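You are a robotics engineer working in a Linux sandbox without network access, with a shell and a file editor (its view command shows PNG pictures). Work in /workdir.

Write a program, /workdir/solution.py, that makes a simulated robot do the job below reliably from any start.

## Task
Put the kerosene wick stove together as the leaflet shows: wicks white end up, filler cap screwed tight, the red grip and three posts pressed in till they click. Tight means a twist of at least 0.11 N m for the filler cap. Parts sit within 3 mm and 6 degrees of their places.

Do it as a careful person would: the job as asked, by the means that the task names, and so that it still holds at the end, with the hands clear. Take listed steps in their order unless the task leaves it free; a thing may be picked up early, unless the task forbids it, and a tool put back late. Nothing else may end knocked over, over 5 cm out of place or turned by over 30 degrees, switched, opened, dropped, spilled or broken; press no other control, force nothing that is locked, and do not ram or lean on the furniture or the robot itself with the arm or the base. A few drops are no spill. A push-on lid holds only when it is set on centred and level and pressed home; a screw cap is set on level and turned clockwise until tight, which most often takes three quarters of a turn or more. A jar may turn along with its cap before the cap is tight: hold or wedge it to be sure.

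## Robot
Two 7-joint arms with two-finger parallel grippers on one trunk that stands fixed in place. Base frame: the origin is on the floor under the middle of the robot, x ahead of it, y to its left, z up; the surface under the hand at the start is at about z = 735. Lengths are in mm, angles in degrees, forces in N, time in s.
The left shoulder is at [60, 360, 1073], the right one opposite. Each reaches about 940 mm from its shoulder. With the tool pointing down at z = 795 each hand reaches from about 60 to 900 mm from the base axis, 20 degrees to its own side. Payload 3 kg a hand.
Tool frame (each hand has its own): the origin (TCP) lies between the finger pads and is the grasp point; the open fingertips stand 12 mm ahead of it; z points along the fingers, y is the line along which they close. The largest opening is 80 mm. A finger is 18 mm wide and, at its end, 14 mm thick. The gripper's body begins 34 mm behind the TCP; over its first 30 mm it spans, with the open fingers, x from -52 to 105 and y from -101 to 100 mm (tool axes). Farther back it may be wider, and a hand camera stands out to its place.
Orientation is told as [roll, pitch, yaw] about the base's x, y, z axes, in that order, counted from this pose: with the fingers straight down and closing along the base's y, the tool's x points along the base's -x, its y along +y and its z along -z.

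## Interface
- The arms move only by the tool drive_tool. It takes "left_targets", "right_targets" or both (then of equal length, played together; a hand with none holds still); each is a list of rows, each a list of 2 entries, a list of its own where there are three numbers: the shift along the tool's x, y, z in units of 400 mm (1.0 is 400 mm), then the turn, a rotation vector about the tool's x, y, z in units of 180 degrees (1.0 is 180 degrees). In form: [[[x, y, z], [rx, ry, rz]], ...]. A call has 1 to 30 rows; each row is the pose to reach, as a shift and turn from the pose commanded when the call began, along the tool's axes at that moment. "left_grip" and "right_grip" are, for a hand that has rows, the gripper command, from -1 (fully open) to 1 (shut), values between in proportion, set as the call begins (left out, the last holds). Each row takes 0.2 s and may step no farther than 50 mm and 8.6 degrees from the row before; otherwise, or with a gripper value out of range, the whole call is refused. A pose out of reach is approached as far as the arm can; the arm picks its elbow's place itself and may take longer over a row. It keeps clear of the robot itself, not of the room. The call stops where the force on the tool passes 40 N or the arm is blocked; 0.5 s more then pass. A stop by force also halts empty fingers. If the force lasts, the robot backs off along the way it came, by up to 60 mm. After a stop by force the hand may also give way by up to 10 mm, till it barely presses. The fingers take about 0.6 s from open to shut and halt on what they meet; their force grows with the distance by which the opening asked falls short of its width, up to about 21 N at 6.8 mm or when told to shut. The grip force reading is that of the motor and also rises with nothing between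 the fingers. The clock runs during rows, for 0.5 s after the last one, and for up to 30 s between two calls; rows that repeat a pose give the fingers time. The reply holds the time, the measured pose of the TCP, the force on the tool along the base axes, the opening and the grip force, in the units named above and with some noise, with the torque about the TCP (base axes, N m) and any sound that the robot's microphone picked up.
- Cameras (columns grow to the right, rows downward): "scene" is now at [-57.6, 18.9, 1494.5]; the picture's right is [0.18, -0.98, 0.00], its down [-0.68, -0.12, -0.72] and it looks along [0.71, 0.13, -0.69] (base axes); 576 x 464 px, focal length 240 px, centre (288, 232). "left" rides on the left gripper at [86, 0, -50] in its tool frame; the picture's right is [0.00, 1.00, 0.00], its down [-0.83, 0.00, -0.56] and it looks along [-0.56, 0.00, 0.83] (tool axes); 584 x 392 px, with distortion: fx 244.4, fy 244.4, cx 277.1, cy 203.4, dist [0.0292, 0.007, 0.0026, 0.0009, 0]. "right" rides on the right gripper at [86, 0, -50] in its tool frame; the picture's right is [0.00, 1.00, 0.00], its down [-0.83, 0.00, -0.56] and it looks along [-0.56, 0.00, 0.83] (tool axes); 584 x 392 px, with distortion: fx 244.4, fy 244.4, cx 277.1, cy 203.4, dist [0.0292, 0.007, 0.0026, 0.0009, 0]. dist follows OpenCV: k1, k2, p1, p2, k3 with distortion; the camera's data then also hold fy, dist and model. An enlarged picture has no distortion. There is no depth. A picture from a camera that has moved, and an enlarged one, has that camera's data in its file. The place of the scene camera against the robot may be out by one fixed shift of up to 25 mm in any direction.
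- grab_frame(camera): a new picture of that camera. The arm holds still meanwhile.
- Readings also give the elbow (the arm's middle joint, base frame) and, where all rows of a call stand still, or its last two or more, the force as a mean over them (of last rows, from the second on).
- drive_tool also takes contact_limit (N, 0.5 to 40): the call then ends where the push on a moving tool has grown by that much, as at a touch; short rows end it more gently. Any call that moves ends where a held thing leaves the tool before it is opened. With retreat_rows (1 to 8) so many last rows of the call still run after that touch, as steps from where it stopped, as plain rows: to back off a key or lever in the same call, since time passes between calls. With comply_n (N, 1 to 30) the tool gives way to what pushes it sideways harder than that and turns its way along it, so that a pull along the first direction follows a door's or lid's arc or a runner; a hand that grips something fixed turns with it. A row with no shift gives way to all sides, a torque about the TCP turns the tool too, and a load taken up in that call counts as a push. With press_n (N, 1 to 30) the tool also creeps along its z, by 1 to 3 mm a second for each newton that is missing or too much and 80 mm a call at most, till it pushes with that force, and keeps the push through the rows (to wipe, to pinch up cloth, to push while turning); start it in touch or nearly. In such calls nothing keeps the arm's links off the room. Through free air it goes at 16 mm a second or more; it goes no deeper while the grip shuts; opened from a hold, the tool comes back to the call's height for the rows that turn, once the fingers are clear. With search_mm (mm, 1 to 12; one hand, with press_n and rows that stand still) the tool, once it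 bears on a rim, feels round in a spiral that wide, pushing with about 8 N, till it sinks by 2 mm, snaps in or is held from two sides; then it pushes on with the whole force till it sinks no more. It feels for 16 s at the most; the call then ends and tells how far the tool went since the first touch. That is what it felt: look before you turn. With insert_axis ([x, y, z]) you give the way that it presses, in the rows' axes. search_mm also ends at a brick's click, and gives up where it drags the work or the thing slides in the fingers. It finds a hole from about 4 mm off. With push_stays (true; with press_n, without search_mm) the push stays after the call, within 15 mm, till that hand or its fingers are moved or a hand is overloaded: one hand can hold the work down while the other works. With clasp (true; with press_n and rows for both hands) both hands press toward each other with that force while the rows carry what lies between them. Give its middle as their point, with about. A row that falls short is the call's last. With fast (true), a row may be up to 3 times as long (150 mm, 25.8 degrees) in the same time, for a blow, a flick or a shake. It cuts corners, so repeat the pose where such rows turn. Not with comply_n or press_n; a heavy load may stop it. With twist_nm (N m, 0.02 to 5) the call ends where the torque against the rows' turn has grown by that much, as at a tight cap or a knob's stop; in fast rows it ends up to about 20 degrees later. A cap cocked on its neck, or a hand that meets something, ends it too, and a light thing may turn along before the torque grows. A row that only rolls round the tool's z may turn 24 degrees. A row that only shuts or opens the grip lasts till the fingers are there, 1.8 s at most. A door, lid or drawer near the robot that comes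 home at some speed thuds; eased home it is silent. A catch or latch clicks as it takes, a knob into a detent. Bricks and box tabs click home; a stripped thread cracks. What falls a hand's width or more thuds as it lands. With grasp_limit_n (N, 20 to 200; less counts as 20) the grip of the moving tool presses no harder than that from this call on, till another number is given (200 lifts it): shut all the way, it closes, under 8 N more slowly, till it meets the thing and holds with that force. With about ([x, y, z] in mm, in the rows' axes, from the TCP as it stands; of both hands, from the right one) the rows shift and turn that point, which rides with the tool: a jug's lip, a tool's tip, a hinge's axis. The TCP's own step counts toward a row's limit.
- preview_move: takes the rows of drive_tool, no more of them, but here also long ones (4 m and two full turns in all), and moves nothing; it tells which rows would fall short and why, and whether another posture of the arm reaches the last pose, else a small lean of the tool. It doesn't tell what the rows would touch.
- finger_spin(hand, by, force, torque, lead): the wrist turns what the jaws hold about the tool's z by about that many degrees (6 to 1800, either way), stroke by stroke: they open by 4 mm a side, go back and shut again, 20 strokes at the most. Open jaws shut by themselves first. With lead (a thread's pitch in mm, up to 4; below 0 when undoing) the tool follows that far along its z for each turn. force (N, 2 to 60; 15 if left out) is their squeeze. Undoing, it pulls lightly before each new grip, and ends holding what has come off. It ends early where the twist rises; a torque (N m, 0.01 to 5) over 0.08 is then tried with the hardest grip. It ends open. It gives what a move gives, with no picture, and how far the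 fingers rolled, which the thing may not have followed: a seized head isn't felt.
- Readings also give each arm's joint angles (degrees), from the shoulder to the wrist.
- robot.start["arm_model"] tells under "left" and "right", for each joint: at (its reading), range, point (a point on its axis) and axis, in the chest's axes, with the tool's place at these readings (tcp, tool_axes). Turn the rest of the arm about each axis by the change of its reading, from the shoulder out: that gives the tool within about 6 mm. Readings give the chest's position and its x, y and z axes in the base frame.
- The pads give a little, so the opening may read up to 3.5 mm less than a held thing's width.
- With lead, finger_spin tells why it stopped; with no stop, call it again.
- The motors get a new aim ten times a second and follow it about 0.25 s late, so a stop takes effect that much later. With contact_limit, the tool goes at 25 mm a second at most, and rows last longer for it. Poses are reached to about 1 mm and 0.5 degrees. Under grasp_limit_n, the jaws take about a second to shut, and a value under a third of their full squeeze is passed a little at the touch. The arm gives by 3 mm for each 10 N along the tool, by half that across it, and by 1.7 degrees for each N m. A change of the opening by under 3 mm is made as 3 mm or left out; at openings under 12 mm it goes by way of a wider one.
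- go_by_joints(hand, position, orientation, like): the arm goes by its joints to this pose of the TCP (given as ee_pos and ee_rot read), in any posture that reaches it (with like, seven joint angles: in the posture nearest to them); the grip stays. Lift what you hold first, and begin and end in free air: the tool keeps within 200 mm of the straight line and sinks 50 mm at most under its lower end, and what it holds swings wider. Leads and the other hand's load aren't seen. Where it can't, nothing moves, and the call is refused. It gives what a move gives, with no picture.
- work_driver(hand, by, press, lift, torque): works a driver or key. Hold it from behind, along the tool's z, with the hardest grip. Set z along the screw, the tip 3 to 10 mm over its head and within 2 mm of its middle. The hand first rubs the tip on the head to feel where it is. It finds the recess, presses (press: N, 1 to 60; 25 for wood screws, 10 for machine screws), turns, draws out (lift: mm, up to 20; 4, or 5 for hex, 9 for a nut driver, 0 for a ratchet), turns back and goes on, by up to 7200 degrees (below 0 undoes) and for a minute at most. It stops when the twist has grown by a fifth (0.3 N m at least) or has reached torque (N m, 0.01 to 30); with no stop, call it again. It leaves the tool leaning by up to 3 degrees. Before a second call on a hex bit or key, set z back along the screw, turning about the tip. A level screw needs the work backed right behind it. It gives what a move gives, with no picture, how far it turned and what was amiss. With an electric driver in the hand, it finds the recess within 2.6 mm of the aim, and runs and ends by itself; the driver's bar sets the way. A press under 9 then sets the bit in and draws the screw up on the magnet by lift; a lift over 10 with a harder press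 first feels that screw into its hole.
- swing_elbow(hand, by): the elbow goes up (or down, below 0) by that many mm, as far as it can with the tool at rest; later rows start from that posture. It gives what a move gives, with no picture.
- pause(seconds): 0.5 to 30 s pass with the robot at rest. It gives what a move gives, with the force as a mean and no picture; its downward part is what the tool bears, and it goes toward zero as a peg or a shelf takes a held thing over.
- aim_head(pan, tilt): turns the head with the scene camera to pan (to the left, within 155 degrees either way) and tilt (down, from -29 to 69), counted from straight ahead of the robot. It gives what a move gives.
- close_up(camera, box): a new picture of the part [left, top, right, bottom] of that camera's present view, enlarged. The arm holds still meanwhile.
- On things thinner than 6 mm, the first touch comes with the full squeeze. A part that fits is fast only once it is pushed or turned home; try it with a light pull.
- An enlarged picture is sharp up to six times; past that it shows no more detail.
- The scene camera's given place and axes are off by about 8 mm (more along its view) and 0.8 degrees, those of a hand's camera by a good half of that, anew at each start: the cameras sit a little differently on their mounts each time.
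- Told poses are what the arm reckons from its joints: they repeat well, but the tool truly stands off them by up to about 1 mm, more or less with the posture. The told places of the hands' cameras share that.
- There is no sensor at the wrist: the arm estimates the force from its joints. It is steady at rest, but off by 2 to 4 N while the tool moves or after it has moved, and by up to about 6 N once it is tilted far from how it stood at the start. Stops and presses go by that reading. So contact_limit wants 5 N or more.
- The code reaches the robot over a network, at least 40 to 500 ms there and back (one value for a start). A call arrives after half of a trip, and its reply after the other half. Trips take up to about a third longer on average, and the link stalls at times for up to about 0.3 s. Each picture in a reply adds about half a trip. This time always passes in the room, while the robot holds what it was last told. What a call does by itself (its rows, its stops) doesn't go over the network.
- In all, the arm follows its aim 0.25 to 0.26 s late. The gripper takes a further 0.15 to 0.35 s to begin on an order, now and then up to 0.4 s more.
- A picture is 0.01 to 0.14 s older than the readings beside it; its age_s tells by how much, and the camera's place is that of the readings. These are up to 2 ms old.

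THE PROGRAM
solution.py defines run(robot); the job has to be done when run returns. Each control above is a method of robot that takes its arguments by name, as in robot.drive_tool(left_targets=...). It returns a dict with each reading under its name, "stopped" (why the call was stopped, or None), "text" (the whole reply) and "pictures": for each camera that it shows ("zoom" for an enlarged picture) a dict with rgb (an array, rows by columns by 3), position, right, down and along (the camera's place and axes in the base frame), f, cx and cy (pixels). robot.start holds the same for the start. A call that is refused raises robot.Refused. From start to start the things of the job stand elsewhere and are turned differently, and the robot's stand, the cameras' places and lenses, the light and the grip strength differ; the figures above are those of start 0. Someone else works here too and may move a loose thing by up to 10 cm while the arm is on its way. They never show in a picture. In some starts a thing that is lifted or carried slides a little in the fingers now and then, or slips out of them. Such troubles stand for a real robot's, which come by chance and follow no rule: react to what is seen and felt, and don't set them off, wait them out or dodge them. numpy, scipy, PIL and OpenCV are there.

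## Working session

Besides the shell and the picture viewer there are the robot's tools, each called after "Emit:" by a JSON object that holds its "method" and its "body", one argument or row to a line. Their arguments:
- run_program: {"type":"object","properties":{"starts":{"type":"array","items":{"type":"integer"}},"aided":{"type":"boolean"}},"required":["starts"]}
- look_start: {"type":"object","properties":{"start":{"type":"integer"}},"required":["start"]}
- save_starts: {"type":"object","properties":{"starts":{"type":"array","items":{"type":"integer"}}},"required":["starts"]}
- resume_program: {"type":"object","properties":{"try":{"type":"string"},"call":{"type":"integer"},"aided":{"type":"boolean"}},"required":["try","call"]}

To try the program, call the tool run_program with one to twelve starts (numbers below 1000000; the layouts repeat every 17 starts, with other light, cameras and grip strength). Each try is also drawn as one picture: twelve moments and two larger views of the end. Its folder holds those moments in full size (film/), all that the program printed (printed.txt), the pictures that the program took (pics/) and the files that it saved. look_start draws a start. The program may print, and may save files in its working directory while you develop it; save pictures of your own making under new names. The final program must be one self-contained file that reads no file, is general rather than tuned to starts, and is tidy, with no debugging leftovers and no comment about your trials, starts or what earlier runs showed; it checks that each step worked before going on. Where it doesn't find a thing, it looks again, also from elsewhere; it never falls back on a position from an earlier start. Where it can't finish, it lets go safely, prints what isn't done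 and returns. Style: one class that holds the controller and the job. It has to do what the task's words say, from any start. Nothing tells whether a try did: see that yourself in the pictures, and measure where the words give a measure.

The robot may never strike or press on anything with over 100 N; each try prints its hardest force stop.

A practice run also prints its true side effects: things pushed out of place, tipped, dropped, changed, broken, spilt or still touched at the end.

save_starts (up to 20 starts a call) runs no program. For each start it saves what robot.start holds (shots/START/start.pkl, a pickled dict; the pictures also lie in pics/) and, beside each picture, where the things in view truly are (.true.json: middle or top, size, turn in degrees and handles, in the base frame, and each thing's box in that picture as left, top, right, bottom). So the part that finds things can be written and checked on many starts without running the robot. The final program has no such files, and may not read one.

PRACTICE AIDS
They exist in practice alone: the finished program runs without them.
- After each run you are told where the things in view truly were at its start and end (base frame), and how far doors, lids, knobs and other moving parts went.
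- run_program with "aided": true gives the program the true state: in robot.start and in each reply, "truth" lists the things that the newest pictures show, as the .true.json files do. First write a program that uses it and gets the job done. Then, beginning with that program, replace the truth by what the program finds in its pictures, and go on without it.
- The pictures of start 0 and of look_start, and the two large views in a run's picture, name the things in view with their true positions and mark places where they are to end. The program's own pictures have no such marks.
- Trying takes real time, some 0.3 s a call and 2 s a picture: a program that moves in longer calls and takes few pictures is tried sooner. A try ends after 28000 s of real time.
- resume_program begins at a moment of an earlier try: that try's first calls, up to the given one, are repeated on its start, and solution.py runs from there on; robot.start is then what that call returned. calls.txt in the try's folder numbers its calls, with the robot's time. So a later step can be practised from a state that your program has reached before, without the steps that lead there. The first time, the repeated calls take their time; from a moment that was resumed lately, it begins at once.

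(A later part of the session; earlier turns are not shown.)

Emit:
{"method": "run_program", "body": {
  "starts": [0,1,2,3,4,5,6,7,8,9,10,11],
  "aided": true
}}

```text
start 0: the program ran to its end; ended at 63 s after 46 calls; force stops 0; side effects: none; picture: runs/015_start0/film.png
truly, at the start (base frame, mm): wick tube middle [691.0, -17.0, 770.0], turned -178.0 degrees; wick tube middle [615.0, -67.0, 758.0], turned 42.0 degrees; wick tube middle [726.0, -90.0, 770.0], turned 87.0 degrees; wick tube middle [718.0, -133.0, 770.0], turned 162.0 degrees; wick tube middle [667.0, -326.0, 770.0], turned 119.0 degrees; wick tube middle [754.0, -241.0, 770.0], turned -4.0 degrees; narrow pierced sleeve middle [807.0, 280.0, 789.0], turned -90.0 degrees; wide pierced sleeve middle [899.0, -297.0, 792.0], turned -115.0 degrees; burner drum middle [842.0, -125.0, 801.0], turned -90.0 degrees; flame spreader middle [677.0, 240.0, 760.0], turned -90.0 degrees; pan support middle [692.0, 456.0, 757.0], turned -80.0 degrees; filler cap middle [667.0, 175.0, 756.0], turned 166.0 degrees; wick raiser grip middle [662.0, 28.0, 757.0], turned -114.0 degrees; stove post middle [727.0, -175.0, 814.0], turned -90.0 degrees; stove post middle [727.0, -220.0, 814.0], turned -90.0 degrees; stove post middle [727.0, -265.0, 814.0], turned -90.0 degrees
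truly, at the end (base frame, mm): wick tube middle [691.0, -17.0, 770.0], turned -178.0 degrees; wick tube middle [615.0, -67.0, 758.0], turned 42.0 degrees; wick tube middle [726.0, -90.0, 770.0], turned 87.0 degrees; wick tube middle [718.0, -133.0, 770.0], turned 162.0 degrees; wick tube middle [667.0, -326.0, 770.0], turned 119.0 degrees; wick tube middle [754.0, -241.0, 770.0], turned -4.0 degrees; narrow pierced sleeve middle [807.0, 280.0, 789.0], turned -90.0 degrees; wide pierced sleeve middle [899.0, -297.0, 792.0], turned -115.0 degrees; burner drum middle [842.0, -125.0, 801.0], turned -90.0 degrees; flame spreader middle [677.0, 240.0, 760.0], turned -90.0 degrees; pan support middle [692.0, 456.0, 757.0], turned -80.0 degrees; filler cap middle [667.0, 175.0, 756.0], turned 166.0 degrees; wick raiser grip middle [662.0, 28.0, 757.0], turned -114.0 degrees; stove post middle [727.0, -175.0, 814.0], turned -90.0 degrees; stove post middle [727.0, -220.0, 814.0], turned -90.0 degrees; stove post middle [727.0, -265.0, 814.0], turned -90.0 degrees

start 1: the program ran to its end; ended at 60 s after 45 calls; force stops 0; side effects: none; picture: runs/015_start1/film.png
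truly, at the start (base frame, mm): wick tube middle [711.0, -22.0, 770.0], turned 138.0 degrees; wick tube middle [614.0, -98.0, 758.0], turned -117.0 degrees; wick tube middle [689.0, -125.0, 770.0], turned -132.0 degrees; wick tube middle [632.0, 30.0, 770.0], turned -165.0 degrees; wick tube middle [765.0, -187.0, 770.0], turned -59.0 degrees; wick tube middle [699.0, -202.0, 770.0], turned 98.0 degrees; narrow pierced sleeve middle [807.0, 330.0, 789.0], turned -90.0 degrees; wide pierced sleeve middle [862.0, -253.0, 792.0], turned 151.0 degrees; burner drum middle [842.0, -75.0, 801.0], turned -90.0 degrees; flame spreader middle [677.0, 290.0, 760.0], turned -90.0 degrees; pan support middle [812.0, 513.0, 757.0], turned 94.0 degrees; filler cap middle [677.0, 180.0, 756.0], turned -90.0 degrees; wick raiser grip middle [688.0, 67.0, 757.0], turned -117.0 degrees; stove post middle [727.0, -125.0, 814.0], turned -90.0 degrees; stove post middle [727.0, -170.0, 814.0], turned -90.0 degrees; stove post middle [727.0, -215.0, 814.0], turned -90.0 degrees
truly, at the end (base frame, mm): wick tube middle [711.0, -22.0, 770.0], turned 138.0 degrees; wick tube middle [614.0, -98.0, 758.0], turned -117.0 degrees; wick tube middle [689.0, -125.0, 770.0], turned -132.0 degrees; wick tube middle [632.0, 30.0, 770.0], turned -165.0 degrees; wick tube middle [765.0, -187.0, 770.0], turned -59.0 degrees; wick tube middle [699.0, -202.0, 770.0], turned 98.0 degrees; narrow pierced sleeve middle [807.0, 330.0, 789.0], turned -90.0 degrees; wide pierced sleeve middle [862.0, -253.0, 792.0], turned 151.0 degrees; burner drum middle [842.0, -75.0, 801.0], turned -90.0 degrees; flame spreader middle [677.0, 290.0, 760.0], turned -90.0 degrees; pan support middle [812.0, 513.0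, 757.0], turned 94.0 degrees; filler cap middle [677.0, 180.0, 756.0], turned -90.0 degrees; wick raiser grip middle [688.0, 67.0, 757.0], turned -117.0 degrees; stove post middle [727.0, -125.0, 814.0], turned -90.0 degrees; stove post middle [727.0, -170.0, 814.0], turned -90.0 degrees; stove post middle [727.0, -215.0, 814.0], turned -90.0 degrees

start 2: the program ran to its end; ended at 58 s after 45 calls; force stops 0; side effects: none; picture: runs/015_start2/film.png
truly, at the start (base frame, mm): wick tube middle [632.0, -164.0, 770.0], turned -94.0 degrees; wick tube middle [562.0, -45.0, 758.0], turned 123.0 degrees; wick tube middle [638.0, -39.0, 770.0], turned 155.0 degrees; wick tube middle [565.0, -110.0, 758.0], turned -73.0 degrees; wick tube middle [649.0, -206.0, 770.0], turned -147.0 degrees; wick tube middle [550.0, -7.0, 741.0], turned -87.0 degrees; narrow pierced sleeve middle [728.0, 272.0, 789.0], turned 21.0 degrees; wide pierced sleeve middle [811.0, -258.0, 792.0], turned 2.0 degrees; burner drum middle [792.0, -125.0, 801.0], turned -90.0 degrees; flame spreader middle [638.0, 290.0, 760.0], turned -23.0 degrees; pan support middle [751.0, 453.0, 757.0], turned -107.0 degrees; filler cap middle [628.0, 138.0, 756.0], turned 149.0 degrees; wick raiser grip middle [550.0, 207.0, 747.0], turned -115.0 degrees; stove post middle [677.0, -175.0, 814.0], turned -90.0 degrees; stove post middle [677.0, -220.0, 814.0], turned -90.0 degrees; stove post middle [677.0, -265.0, 814.0], turned -90.0 degrees
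truly, at the end (base frame, mm): wick tube middle [632.0, -164.0, 770.0], turned -94.0 degrees; wick tube middle [562.0, -45.0, 758.0], turned 123.0 degrees; wick tube middle [638.0, -39.0, 770.0], turned 155.0 degrees; wick tube middle [565.0, -110.0, 758.0], turned -73.0 degrees; wick tube middle [649.0, -206.0, 770.0], turned -147.0 degrees; wick tube middle [550.0, -7.0, 741.0], turned -87.0 degrees; narrow pierced sleeve middle [728.0, 272.0, 789.0], turned 21.0 degrees; wide pierced sleeve middle [811.0, -258.0, 792.0], turned 2.0 degrees; burner drum middle [792.0, -125.0, 801.0], turned -90.0 degrees; flame spreader middle [638.0, 290.0, 760.0], turned -23.0 degrees; pan support middle [751.0, 453.0, 757.0], turned -107.0 degrees; filler cap middle [628.0, 138.0, 756.0], turned 149.0 degrees; wick raiser grip middle [550.0, 207.0, 747.0], turned -115.0 degrees; stove post middle [677.0, -175.0, 814.0], turned -90.0 degrees; stove post middle [677.0, -220.0, 814.0], turned -90.0 degrees; stove post middle [677.0, -265.0, 814.0], turned -90.0 degrees

start 3: the program ran to its end; ended at 81 s after 46 calls; force stops 0; side effects: none; picture: runs/015_start3/film.png
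truly, at the start (base frame, mm): wick tube middle [549.0, -47.0, 741.0], turned -90.0 degrees; wick tube middle [706.0, 9.0, 770.0], turned 127.0 degrees; wick tube middle [652.0, -27.0, 770.0], turned -85.0 degrees; wick tube middle [658.0, 6.0, 770.0], turned -90.0 degrees; wick tube middle [570.0, 91.0, 758.0], turned -31.0 degrees; wick tube middle [633.0, -241.0, 770.0], turned -167.0 degrees; narrow pierced sleeve middle [757.0, 380.0, 789.0], turned -90.0 degrees; wide pierced sleeve middle [792.0, -214.0, 792.0], turned -94.0 degrees; burner drum middle [792.0, -25.0, 801.0], turned -90.0 degrees; flame spreader middle [649.0, 384.0, 760.0], turned 169.0 degrees; pan support middle [701.0, 550.0, 757.0], turned 69.0 degrees; filler cap middle [612.0, 274.0, 756.0], turned 55.0 degrees; wick raiser grip middle [594.0, 173.0, 757.0], turned -25.0 degrees; stove post middle [677.0, -75.0, 814.0], turned -90.0 degrees; stove post middle [677.0, -120.0, 814.0], turned -90.0 degrees; stove post middle [677.0, -165.0, 814.0], turned -90.0 degrees
truly, at the end (base frame, mm): wick tube middle [549.0, -47.0, 741.0], turned -90.0 degrees; wick tube middle [706.0, 9.0, 770.0], turned 127.0 degrees; wick tube middle [652.0, -27.0, 770.0], turned -85.0 degrees; wick tube middle [658.0, 6.0, 770.0], turned -90.0 degrees; wick tube middle [570.0, 91.0, 758.0], turned -31.0 degrees; wick tube middle [633.0, -241.0, 770.0], turned -167.0 degrees; narrow pierced sleeve middle [757.0, 380.0, 789.0], turned -90.0 degrees; wide pierced sleeve middle [792.0, -214.0, 792.0], turned -94.0 degrees; burner drum middle [792.0, -25.0, 801.0], turned -90.0 degrees; flame spreader middle [649.0, 384.0, 760.0], turned 169.0 degrees; pan support middle [701.0, 550.0, 757.0], turned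 69.0 degrees; filler cap middle [612.0, 274.0, 756.0], turned 55.0 degrees; wick raiser grip middle [594.0, 173.0, 757.0], turned -25.0 degrees; stove post middle [677.0, -75.0, 814.0], turned -90.0 degrees; stove post middle [677.0, -120.0, 814.0], turned -90.0 degrees; stove post middle [677.0, -165.0, 814.0], turned -90.0 degrees

start 4: the program ran to its end; ended at 63 s after 45 calls; force stops 0; side effects: none; picture: runs/015_start4/film.png
truly, at the start (base frame, mm): wick tube middle [631.0, -40.0, 770.0], turned -17.0 degrees; wick tube middle [695.0, -25.0, 770.0], turned -159.0 degrees; wick tube middle [660.0, -129.0, 770.0], turned -16.0 degrees; wick tube middle [621.0, -128.0, 758.0], turned 118.0 degrees; wick tube middle [691.0, 54.0, 770.0], turned 167.0 degrees; wick tube middle [620.0, -299.0, 758.0], turned 28.0 degrees; narrow pierced sleeve middle [799.0, 319.0, 789.0], turned 16.0 degrees; wide pierced sleeve middle [909.0, -252.0, 792.0], turned 32.0 degrees; burner drum middle [842.0, -75.0, 801.0], turned -90.0 degrees; flame spreader middle [677.0, 290.0, 760.0], turned -90.0 degrees; pan support middle [786.0, 519.0, 757.0], turned -92.0 degrees; filler cap middle [672.0, 154.0, 756.0], turned -123.0 degrees; wick raiser grip middle [657.0, 39.0, 757.0], turned 11.0 degrees; stove post middle [727.0, -125.0, 814.0], turned -90.0 degrees; stove post middle [727.0, -170.0, 814.0], turned -90.0 degrees; stove post middle [727.0, -215.0, 814.0], turned -90.0 degrees
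truly, at the end (base frame, mm): wick tube middle [631.0, -40.0, 770.0], turned -17.0 degrees; wick tube middle [695.0, -25.0, 770.0], turned -159.0 degrees; wick tube middle [660.0, -129.0, 770.0], turned -16.0 degrees; wick tube middle [621.0, -128.0, 758.0], turned 118.0 degrees; wick tube middle [691.0, 54.0, 770.0], turned 167.0 degrees; wick tube middle [620.0, -299.0, 758.0], turned 28.0 degrees; narrow pierced sleeve middle [799.0, 319.0, 789.0], turned 16.0 degrees; wide pierced sleeve middle [909.0, -252.0, 792.0], turned 32.0 degrees; burner drum middle [842.0, -75.0, 801.0], turned -90.0 degrees; flame spreader middle [677.0, 290.0, 760.0], turned -90.0 degrees; pan support middle [786.0, 519.0, 757.0], turned -92.0 degrees; filler cap middle [672.0, 154.0, 756.0], turned -123.0 degrees; wick raiser grip middle [657.0, 39.0, 757.0], turned 11.0 degrees; stove post middle [727.0, -125.0, 814.0], turned -90.0 degrees; stove post middle [727.0, -170.0, 814.0], turned -90.0 degrees; stove post middle [727.0, -215.0, 814.0], turned -90.0 degrees

start 5: the program ran to its end; ended at 76 s after 46 calls; force stops 0; side effects: none; picture: runs/015_start5/film.png
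truly, at the start (base frame, mm): wick tube middle [705.0, -112.0, 770.0], turned -85.0 degrees; wick tube middle [550.0, 23.0, 741.0], turned -93.0 degrees; wick tube middle [680.0, -38.0, 770.0], turned 160.0 degrees; wick tube middle [607.0, 35.0, 770.0], turned -42.0 degrees; wick tube middle [619.0, -298.0, 770.0], turned -116.0 degrees; wick tube middle [731.0, -173.0, 770.0], turned -169.0 degrees; narrow pierced sleeve middle [757.0, 330.0, 789.0], turned -90.0 degrees; wide pierced sleeve middle [776.0, -298.0, 792.0], turned 47.0 degrees; burner drum middle [792.0, -75.0, 801.0], turned -90.0 degrees; flame spreader middle [627.0, 290.0, 760.0], turned -90.0 degrees; pan support middle [700.0, 474.0, 757.0], turned -175.0 degrees; filler cap middle [631.0, 202.0, 756.0], turned -180.0 degrees; wick raiser grip middle [604.0, 74.0, 757.0], turned 65.0 degrees; stove post middle [677.0, -125.0, 814.0], turned -90.0 degrees; stove post middle [677.0, -170.0, 814.0], turned -90.0 degrees; stove post middle [677.0, -215.0, 814.0], turned -90.0 degrees
truly, at the end (base frame, mm): wick tube middle [705.0, -112.0, 770.0], turned -85.0 degrees; wick tube middle [550.0, 23.0, 741.0], turned -93.0 degrees; wick tube middle [680.0, -38.0, 770.0], turned 160.0 degrees; wick tube middle [607.0, 35.0, 770.0], turned -42.0 degrees; wick tube middle [619.0, -298.0, 770.0], turned -116.0 degrees; wick tube middle [731.0, -173.0, 770.0], turned -169.0 degrees; narrow pierced sleeve middle [757.0, 330.0, 789.0], turned -90.0 degrees; wide pierced sleeve middle [776.0, -298.0, 792.0], turned 47.0 degrees; burner drum middle [792.0, -75.0, 801.0], turned -90.0 degrees; flame spreader middle [627.0, 290.0, 760.0], turned -90.0 degrees; pan support middle [700.0, 474.0, 757.0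], turned -175.0 degrees; filler cap middle [631.0, 202.0, 756.0], turned -180.0 degrees; wick raiser grip middle [604.0, 74.0, 757.0], turned 65.0 degrees; stove post middle [677.0, -125.0, 814.0], turned -90.0 degrees; stove post middle [677.0, -170.0, 814.0], turned -90.0 degrees; stove post middle [677.0, -215.0, 814.0], turned -90.0 degrees

start 6: the program ran to its end; ended at 76 s after 46 calls; force stops 0; side effects: none; picture: runs/015_start6/film.png
truly, at the start (base frame, mm): wick tube middle [575.0, -104.0, 754.0], turned 159.0 degrees; wick tube middle [642.0, -129.0, 770.0], turned 3.0 degrees; wick tube middle [747.0, -68.0, 770.0], turned -9.0 degrees; wick tube middle [656.0, -74.0, 770.0], turned 102.0 degrees; wick tube middle [668.0, -315.0, 747.0], turned 53.0 degrees; wick tube middle [648.0, -170.0, 770.0], turned -69.0 degrees; narrow pierced sleeve middle [757.0, 330.0, 789.0], turned -90.0 degrees; wide pierced sleeve middle [837.0, -258.0, 792.0], turned -50.0 degrees; burner drum middle [834.0, -94.0, 801.0], turned -92.0 degrees; flame spreader middle [660.0, 325.0, 760.0], turned 87.0 degrees; pan support middle [631.0, 504.0, 757.0], turned 94.0 degrees; filler cap middle [628.0, 217.0, 756.0], turned 35.0 degrees; wick raiser grip middle [566.0, 165.0, 747.0], turned 82.0 degrees; stove post middle [677.0, -125.0, 814.0], turned -90.0 degrees; stove post middle [677.0, -170.0, 814.0], turned -90.0 degrees; stove post middle [677.0, -215.0, 814.0], turned -90.0 degrees
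truly, at the end (base frame, mm): wick tube middle [575.0, -104.0, 754.0], turned 159.0 degrees; wick tube middle [642.0, -129.0, 770.0], turned 3.0 degrees; wick tube middle [747.0, -68.0, 770.0], turned -9.0 degrees; wick tube middle [656.0, -74.0, 770.0], turned 102.0 degrees; wick tube middle [668.0, -315.0, 747.0], turned 53.0 degrees; wick tube middle [648.0, -170.0, 770.0], turned -69.0 degrees; narrow pierced sleeve middle [757.0, 330.0, 789.0], turned -90.0 degrees; wide pierced sleeve middle [837.0, -258.0, 792.0], turned -50.0 degrees; burner drum middle [834.0, -94.0, 801.0], turned -92.0 degrees; flame spreader middle [660.0, 325.0, 760.0], turned 87.0 degrees; pan support middle [631.0, 504.0, 757.0], turned 94.0 degrees; filler cap middle [628.0, 217.0, 756.0], turned 35.0 degrees; wick raiser grip middle [566.0, 165.0, 747.0], turned 82.0 degrees; stove post middle [677.0, -125.0, 814.0], turned -90.0 degrees; stove post middle [677.0, -170.0, 814.0], turned -90.0 degrees; stove post middle [677.0, -215.0, 814.0], turned -90.0 degrees

start 7: the program ran to its end; ended at 61 s after 45 calls; force stops 0; side effects: none; picture: runs/015_start7/film.png
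truly, at the start (base frame, mm): wick tube middle [599.0, 27.0, 741.0], turned -95.0 degrees; wick tube middle [739.0, -33.0, 770.0], turned 98.0 degrees; wick tube middle [744.0, 0.0, 770.0], turned -116.0 degrees; wick tube middle [599.0, -89.0, 741.0], turned 91.0 degrees; wick tube middle [712.0, -198.0, 770.0], turned 81.0 degrees; wick tube middle [618.0, -213.0, 758.0], turned -58.0 degrees; narrow pierced sleeve middle [807.0, 380.0, 789.0], turned -90.0 degrees; wide pierced sleeve middle [839.0, -219.0, 792.0], turned 117.0 degrees; burner drum middle [842.0, -25.0, 801.0], turned -90.0 degrees; flame spreader middle [701.0, 396.0, 760.0], turned 67.0 degrees; pan support middle [784.0, 556.0, 757.0], turned -99.0 degrees; filler cap middle [664.0, 218.0, 756.0], turned -134.0 degrees; wick raiser grip middle [657.0, 272.0, 757.0], turned -99.0 degrees; stove post middle [727.0, -75.0, 814.0], turned -90.0 degrees; stove post middle [727.0, -120.0, 814.0], turned -90.0 degrees; stove post middle [727.0, -165.0, 814.0], turned -90.0 degrees
truly, at the end (base frame, mm): wick tube middle [599.0, 27.0, 741.0], turned -95.0 degrees; wick tube middle [739.0, -33.0, 770.0], turned 98.0 degrees; wick tube middle [744.0, 0.0, 770.0], turned -116.0 degrees; wick tube middle [599.0, -89.0, 741.0], turned 91.0 degrees; wick tube middle [712.0, -198.0, 770.0], turned 81.0 degrees; wick tube middle [618.0, -213.0, 758.0], turned -58.0 degrees; narrow pierced sleeve middle [807.0, 380.0, 789.0], turned -90.0 degrees; wide pierced sleeve middle [839.0, -219.0, 792.0], turned 117.0 degrees; burner drum middle [842.0, -25.0, 801.0], turned -90.0 degrees; flame spreader middle [701.0, 396.0, 760.0], turned 67.0 degrees; pan support middle [784.0, 556.0, 757.0], turned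 -99.0 degrees; filler cap middle [664.0, 218.0, 756.0], turned -134.0 degrees; wick raiser grip middle [657.0, 272.0, 757.0], turned -99.0 degrees; stove post middle [727.0, -75.0, 814.0], turned -90.0 degrees; stove post middle [727.0, -120.0, 814.0], turned -90.0 degrees; stove post middle [727.0, -165.0, 814.0], turned -90.0 degrees

start 8: the program ran to its end; ended at 64 s after 41 calls; force stops 0; side effects: none; picture: runs/015_start8/film.png
truly, at the start (base frame, mm): wick tube middle [730.0, -133.0, 770.0], turned -177.0 degrees; wick tube middle [735.0, -88.0, 770.0], turned -114.0 degrees; wick tube middle [742.0, -29.0, 770.0], turned 166.0 degrees; wick tube middle [665.0, -39.0, 758.0], turned -51.0 degrees; wick tube middle [678.0, -150.0, 770.0], turned -163.0 degrees; wick tube middle [729.0, -274.0, 770.0], turned 176.0 degrees; narrow pierced sleeve middle [857.0, 330.0, 789.0], turned -90.0 degrees; wide pierced sleeve middle [918.0, -286.0, 792.0], turned 156.0 degrees; burner drum middle [929.0, -131.0, 801.0], turned 0.0 degrees; flame spreader middle [718.0, 285.0, 760.0], turned -76.0 degrees; pan support middle [854.0, 480.0, 757.0], turned -96.0 degrees; filler cap middle [727.0, 180.0, 756.0], turned -90.0 degrees; wick raiser grip middle [699.0, 130.0, 757.0], turned -163.0 degrees; stove post middle [777.0, -125.0, 814.0], turned -90.0 degrees; stove post middle [777.0, -170.0, 814.0], turned -90.0 degrees; stove post middle [777.0, -215.0, 814.0], turned -90.0 degrees
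truly, at the end (base frame, mm): wick tube middle [730.0, -133.0, 770.0], turned -177.0 degrees; wick tube middle [735.0, -88.0, 770.0], turned -114.0 degrees; wick tube middle [742.0, -29.0, 770.0], turned 166.0 degrees; wick tube middle [665.0, -39.0, 758.0], turned -51.0 degrees; wick tube middle [678.0, -150.0, 770.0], turned -163.0 degrees; wick tube middle [729.0, -274.0, 770.0], turned 176.0 degrees; narrow pierced sleeve middle [857.0, 330.0, 789.0], turned -90.0 degrees; wide pierced sleeve middle [918.0, -286.0, 792.0], turned 156.0 degrees; burner drum middle [929.0, -131.0, 801.0], turned 0.0 degrees; flame spreader middle [718.0, 285.0, 760.0], turned -76.0 degrees; pan support middle [854.0, 480.0, 757.0], turned -96.0 degrees; filler cap middle [727.0, 180.0, 756.0], turned -90.0 degrees; wick raiser grip middle [699.0, 130.0, 757.0], turned -163.0 degrees; stove post middle [777.0, -125.0, 814.0], turned -90.0 degrees; stove post middle [777.0, -170.0, 814.0], turned -90.0 degrees; stove post middle [777.0, -215.0, 814.0], turned -90.0 degrees

start 9: the program ran to its end; ended at 63 s after 45 calls; force stops 0; side effects: none; picture: runs/015_start9/film.png
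truly, at the start (base frame, mm): wick tube middle [660.0, -82.0, 770.0], turned -149.0 degrees; wick tube middle [549.0, -51.0, 741.0], turned -89.0 degrees; wick tube middle [694.0, -95.0, 770.0], turned -98.0 degrees; wick tube middle [566.0, -126.0, 758.0], turned -54.0 degrees; wick tube middle [578.0, -274.0, 770.0], turned -87.0 degrees; wick tube middle [585.0, -216.0, 770.0], turned -91.0 degrees; narrow pierced sleeve middle [757.0, 280.0, 789.0], turned -90.0 degrees; wide pierced sleeve middle [784.0, -306.0, 792.0], turned 147.0 degrees; burner drum middle [792.0, -125.0, 801.0], turned -90.0 degrees; flame spreader middle [625.0, 224.0, 760.0], turned 4.0 degrees; pan support middle [683.0, 425.0, 757.0], turned -75.0 degrees; filler cap middle [627.0, 130.0, 756.0], turned -90.0 degrees; wick raiser grip middle [636.0, -2.0, 757.0], turned -42.0 degrees; stove post middle [677.0, -175.0, 814.0], turned -90.0 degrees; stove post middle [677.0, -220.0, 814.0], turned -90.0 degrees; stove post middle [677.0, -265.0, 814.0], turned -90.0 degrees
truly, at the end (base frame, mm): wick tube middle [660.0, -82.0, 770.0], turned -149.0 degrees; wick tube middle [549.0, -51.0, 741.0], turned -89.0 degrees; wick tube middle [694.0, -95.0, 770.0], turned -98.0 degrees; wick tube middle [566.0, -126.0, 758.0], turned -54.0 degrees; wick tube middle [578.0, -274.0, 770.0], turned -87.0 degrees; wick tube middle [585.0, -216.0, 770.0], turned -91.0 degrees; narrow pierced sleeve middle [757.0, 280.0, 789.0], turned -90.0 degrees; wide pierced sleeve middle [784.0, -306.0, 792.0], turned 147.0 degrees; burner drum middle [792.0, -125.0, 801.0], turned -90.0 degrees; flame spreader middle [625.0, 224.0, 760.0], turned 4.0 degrees; pan support middle [683.0, 425.0, 757.0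], turned -75.0 degrees; filler cap middle [627.0, 130.0, 756.0], turned -90.0 degrees; wick raiser grip middle [636.0, -2.0, 757.0], turned -42.0 degrees; stove post middle [677.0, -175.0, 814.0], turned -90.0 degrees; stove post middle [677.0, -220.0, 814.0], turned -90.0 degrees; stove post middle [677.0, -265.0, 814.0], turned -90.0 degrees

start 10: the program ran to its end; ended at 55 s after 46 calls; force stops 0; side effects: none; picture: runs/015_start10/film.png
truly, at the start (base frame, mm): wick tube middle [696.0, -82.0, 770.0], turned -17.0 degrees; wick tube middle [611.0, -121.0, 758.0], turned 121.0 degrees; wick tube middle [679.0, -154.0, 770.0], turned 165.0 degrees; wick tube middle [746.0, -133.0, 770.0], turned 154.0 degrees; wick tube middle [618.0, -233.0, 758.0], turned 120.0 degrees; wick tube middle [671.0, -331.0, 770.0], turned -25.0 degrees; narrow pierced sleeve middle [807.0, 280.0, 789.0], turned -90.0 degrees; wide pierced sleeve middle [924.0, -279.0, 792.0], turned 18.0 degrees; burner drum middle [842.0, -125.0, 801.0], turned -90.0 degrees; flame spreader middle [677.0, 240.0, 760.0], turned -90.0 degrees; pan support middle [733.0, 425.0, 757.0], turned -75.0 degrees; filler cap middle [660.0, 71.0, 756.0], turned -50.0 degrees; wick raiser grip middle [600.0, 180.0, 747.0], turned 82.0 degrees; stove post middle [727.0, -175.0, 814.0], turned -90.0 degrees; stove post middle [727.0, -220.0, 814.0], turned -90.0 degrees; stove post middle [727.0, -265.0, 814.0], turned -90.0 degrees
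truly, at the end (base frame, mm): wick tube middle [696.0, -82.0, 770.0], turned -17.0 degrees; wick tube middle [611.0, -121.0, 758.0], turned 121.0 degrees; wick tube middle [679.0, -154.0, 770.0], turned 165.0 degrees; wick tube middle [746.0, -133.0, 770.0], turned 154.0 degrees; wick tube middle [618.0, -233.0, 758.0], turned 120.0 degrees; wick tube middle [671.0, -331.0, 770.0], turned -25.0 degrees; narrow pierced sleeve middle [807.0, 280.0, 789.0], turned -90.0 degrees; wide pierced sleeve middle [924.0, -279.0, 792.0], turned 18.0 degrees; burner drum middle [842.0, -125.0, 801.0], turned -90.0 degrees; flame spreader middle [677.0, 240.0, 760.0], turned -90.0 degrees; pan support middle [733.0, 425.0, 757.0], turned -75.0 degrees; filler cap middle [660.0, 71.0, 756.0], turned -50.0 degrees; wick raiser grip middle [600.0, 180.0, 747.0], turned 82.0 degrees; stove post middle [727.0, -175.0, 814.0], turned -90.0 degrees; stove post middle [727.0, -220.0, 814.0], turned -90.0 degrees; stove post middle [727.0, -265.0, 814.0], turned -90.0 degrees

start 11: the program ran to its end; ended at 82 s after 46 calls; force stops 0; side effects: none; picture: runs/015_start11/film.png
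truly, at the start (base frame, mm): wick tube middle [660.0, -38.0, 770.0], turned 168.0 degrees; wick tube middle [604.0, 29.0, 770.0], turned -159.0 degrees; wick tube middle [686.0, -88.0, 770.0], turned -93.0 degrees; wick tube middle [584.0, -10.0, 770.0], turned 8.0 degrees; wick tube middle [635.0, -160.0, 770.0], turned -156.0 degrees; wick tube middle [677.0, -255.0, 770.0], turned -155.0 degrees; narrow pierced sleeve middle [757.0, 330.0, 789.0], turned -90.0 degrees; wide pierced sleeve middle [879.0, -289.0, 790.0], turned -10.0 degrees; burner drum middle [792.0, -75.0, 801.0], turned -90.0 degrees; flame spreader middle [658.0, 325.0, 760.0], turned -173.0 degrees; pan support middle [638.0, 481.0, 757.0], turned -79.0 degrees; filler cap middle [627.0, 180.0, 756.0], turned -90.0 degrees; wick raiser grip middle [583.0, 195.0, 757.0], turned 134.0 degrees; stove post middle [677.0, -125.0, 814.0], turned -90.0 degrees; stove post middle [677.0, -170.0, 814.0], turned -90.0 degrees; stove post middle [677.0, -215.0, 814.0], turned -90.0 degrees
truly, at the end (base frame, mm): wick tube middle [660.0, -38.0, 770.0], turned 168.0 degrees; wick tube middle [604.0, 29.0, 770.0], turned -159.0 degrees; wick tube middle [686.0, -88.0, 770.0], turned -93.0 degrees; wick tube middle [584.0, -10.0, 770.0], turned 8.0 degrees; wick tube middle [635.0, -160.0, 770.0], turned -156.0 degrees; wick tube middle [677.0, -255.0, 770.0], turned -155.0 degrees; narrow pierced sleeve middle [757.0, 330.0, 789.0], turned -90.0 degrees; wide pierced sleeve middle [879.0, -289.0, 790.0], turned -10.0 degrees; burner drum middle [792.0, -75.0, 801.0], turned -90.0 degrees; flame spreader middle [658.0, 325.0, 760.0], turned -173.0 degrees; pan support middle [638.0, 481.0,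 757.0], turned -79.0 degrees; filler cap middle [627.0, 180.0, 756.0], turned -90.0 degrees; wick raiser grip middle [583.0, 195.0, 757.0], turned 134.0 degrees; stove post middle [677.0, -125.0, 814.0], turned -90.0 degrees; stove post middle [677.0, -170.0, 814.0], turned -90.0 degrees; stove post middle [677.0, -215.0, 814.0], turned -90.0 degrees
```

```bash
cd /workdir; cat tmp/top.txt; ls -l --time-style=full-iso runs/015_*/log.pkl; cut -c1-200 runs/015_start8/log.txt
```

```text
               total        used        free      shared  buff/cache   available
Mem:            3984         547        3451          13         203        3436
Swap:              0           0           0
top - 06:09:06 up  1:20,  0 users,  load average: 0.06, 0.01, 0.00
Tasks: 104 total, 2 running, 102 sleep, 0 d-sleep, 0 stopped, 0 zombie
%Cpu(s): 40.5 us, 26.2 sy,  0.0 ni, 31.0 id,  0.0 wa,  0.0 hi,  2.4 si,  0.0 st 
MiB Mem :   3984.7 total,   3430.9 free,    566.5 used,    206.1 buff/cache     
MiB Swap:      0.0 total,      0.0 free,      0.0 used.   3418.3 avail Mem 

  PID USER      PR  NI    VIRT    RES    SHR S  %CPU  %MEM     TIME+ COMMAND
 2390 agent     20   0   19504  15692   8760 S  43.7   0.4   0:00.09 python3.13
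 2393 agent     20   0   98184  24232  14528 R  34.0   0.6   0:00.07 python3.13
 2374 agent     20   0  256020  78868  34224 S  19.4   1.9   0:00.69 python3.13
    1 root      10 -10   73380  18936   9916 S   9.7   0.5   0:23.00 process_a+
 2095 root      20   0       0      0      0 I   4.9   0.0   0:00.07 kworker/1+
 2371 agent     20   0   19088  15396   8720 S   4.9   0.4   0:00.23 python3.13
    2 root      20   0       0      0      0 S   0.0   0.0   0:00.00 kthreadd
    3 root      20   0       0      0      0 S   0.0   0.0   0:00.00 pool_work+
    4 root       0 -20       0      0      0 I   0.0   0.0   0:00.00 kworker/R+
    5 root       0 -20       0      0      0 I   0.0   0.0   0:00.00 kworker/R+
    6 root       0 -20       0      0      0 I   0.0   0.0   0:00.00 kworker/R+
    7 root       0 -20       0      0      0 I   0.0   0.0   0:00.00 kworker/R+
    8 root       0 -20       0      0      0 I   0.0   0.0   0:00.00 kworker/R+
   10 root       0 -20       0      0      0 I   0.0   0.0   0:00.00 kworker/0+
   13 root       0 -20       0      0      0 I   0.0   0.0   0:00.00 kworker/R+
-rw-r--r-- 1 agent agent 13086762 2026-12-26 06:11:07.879302391 +0000 runs/015_start0/log.pkl
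-rw-r--r-- 1 agent agent 13086762 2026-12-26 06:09:41.767306259 +0000 runs/015_start1/log.pkl
-rw-r--r-- 1 agent agent 13086762 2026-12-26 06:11:06.591302449 +0000 runs/015_start10/log.pkl
-rw-r--r-- 1 agent agent 13086936 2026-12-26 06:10:51.159303142 +0000 runs/015_start11/log.pkl
-rw-r--r-- 1 agent agent 13086762 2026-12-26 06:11:04.619302538 +0000 runs/015_start2/log.pkl
-rw-r--r-- 1 agent agent 13086632 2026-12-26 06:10:00.235305429 +0000 runs/015_start3/log.pkl
-rw-r--r-- 1 agent agent 13086762 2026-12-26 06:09:47.695305992 +0000 runs/015_start4/log.pkl
-rw-r--r-- 1 agent agent 13086936 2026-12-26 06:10:39.075303685 +0000 runs/015_start5/log.pkl
-rw-r--r-- 1 agent agent 13086936 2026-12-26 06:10:44.387303446 +0000 runs/015_start6/log.pkl
-rw-r--r-- 1 agent agent 12397841 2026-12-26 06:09:47.623305996 +0000 runs/015_start7/log.pkl
-rw-r--r-- 1 agent agent 12397841 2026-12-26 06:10:26.267304260 +0000 runs/015_start8/log.pkl
-rw-r--r-- 1 agent agent 13086762 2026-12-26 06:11:06.023302475 +0000 runs/015_start9/log.pkl
move right [ 430. -480. 1050.] [0. 0. 0.] err [0.3 0.1 0. ] [0. 0. 0.] F [-0.7, -0.6, 2.0] op 80.0 t 3.1  
move left [722.7 536.5 969.5] [ 0.  10.   4.2] err [-0.2 -0.4  0.5] [-0.11  0.09 -0.02] F [-0.4, 0.9, 1.7] op 80.0 t 5.5  
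move left [722.7 406.7 969.5] [-0. 10.  4.] err [ 0.   0.  -0.3] [0.19 0.11 0.23] F [-1.0, 1.2, 0.9] op 80.0 t 7.4  
move left [722.6 277.1 969.5] [ 0.  10.   3.6] err [ 0.1 -0.1 -0.6] [0.18 0.21 0.3 ] F [-2.1, 2.1, 1.3] op 80.0 t 9.4  
move left [722.6 147.1 969.5] [-0.  10.   3.5] err [-0.3  2.2 -0.3] [-0.01  0.2   0.29] F [-0.5, 0.2, 2.2] op 80.0 t 12.1  
move left [752.2 152.3 999.6] [ 0.   0.  -4.6] err [-0.   1.5 -0.1] [ 0.02  0.2  -0.04] F [-2.0, 0.8, 0.2] op 80.0 t 13.8  
move left [834.8 145.8 915.3] [  0.  -20.   -4.6] err [-0.8  1.4 -0.9] [0.11 0.19 0.09] F [-0.5, -0.2, 2.0] op 80.0 t 15.9  
move left [855.4 248.5 924.1] [  0.  -10.  -64.6] err [ 0.  -0.4  0.4] [ 0.13 -0.05  0.08] F [-1.0, 0.7, 2.4] op 80.0 t 19.6  
move left [832.3 159.4 924.1] [  0.  -10.  -14.6] err [0.5 0.5 0.3] [0.12 0.07 0.08] F [-1.1, 0.0, 1.2] op 80.0 t 22.3  
move left [809.1  70.3 924.1] [ -0.  -10.   35.4] err [ 0.3 -0.6  0.1] [-0.22 -0.03  0.13] F [0.4, 1.1, 0.5] op 80.0 t 24.5  
move left [854.3 191.9 947.8] [  0.  -10.  -44.6] err [-0.2 -0.9  0.8] [-0.28 -0.14 -0.26] F [-0.3, -0.2, 0.8] op 80.0 t 28.1  
move left [736.5  43.4 969.5] [ -0.   10.  -67.4] err [ 0.4 -0.7  0.3] [-0.05 -0.13  0.28] F [-1.7, 0.1, 1.3] op 80.0 t 30.6  
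move left [ 430.  500. 1050.] [0. 0. 0.] err [-0.7 -0.5 -0.1] [-0.2 -0.1 -0.1] F [0.6, -2.0, -0.3] op 80.0 t 34.5  
move right [ 722.6 -277.1  969.5] [ 0.  10.  -3.6] err [-0.1 -0.5  0.8] [ 0.2  -0.01 -0.07] F [0.2, -0.2, 1.0] op 80.0 t 37.9  
move right [ 722.7 -156.5  969.5] [ 0.  10.  -4.3] err [-0.3 -1.4  0.1] [ 0.01  0.1  -0.04] F [-0.7, -0.5, 0.9] op 80.0 t 40.6  
move right [722.7 -43.5 969.5] [ 0.  10.   4.3] err [-0.2 -0.6 -0.2] [0.09 0.11 0.11] F [0.6, -1.4, 0.0] op 80.0 t 42.7  
move right [686.9  77.4 958.1] [0.  0.  1.8] err [ 0.8 -1.6  1.2] [ 0.    0.   -0.11] F [-0.3, -0.9, 1.0] op 80.0 t 45.3  
move right [754.1  49.7 964. ] [  0.  -10.   30.6] err [-0.4 -0.  -0.4] [-0.02  0.22 -0.04] F [0.7, -1.4, -1.0] op 80.0 t 48.2  
none tank
move right [757.9 -30.8 964.4] [  0.    5.  100.2] err [-1.   0.6 -0.4] [-0.13  0.18  0.41] F [0.2, 0.4, 1.6] op 80.0 t 51.3  
move right [ 761.8 -111.3  964.7] [  0.   20.  169.8] err [-0.6  0.2  0.2] [0.02 0.1  0.2 ] F [0.5, -0.4, 2.0] op 80.0 t 54.1  
move right [ 752.7 -182.8  960.3] [ 0.  10.  87.6] err [-0.3  0.3  0.6] [-0.01 -0.2   0.06] F [0.2, 1.5, 1.6] op 80.0 t 57.6  
move right [ 747.1 -141.   960.3] [ 0.  10.   7.6] err [0.1 0.6 0.3] [ 0.18  0.12 -0.31] F [0.5, -1.9, -0.7] op 80.0 t 61.0  
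move right [741.6 -99.1 960.3] [  0.   10.  -72.4] err [-0.6  0.5  0.8] [-0.1  -0.03 -0.08] F [-1.0, -1.1, 1.7] op 80.0 t 63.8  
```

```bash
cd /workdir; python3 dev/show.py runs/015_start6 3 0.85 0 1 3 4 5 8 10 11 12 14 16 17
```

```text
(no output)
```

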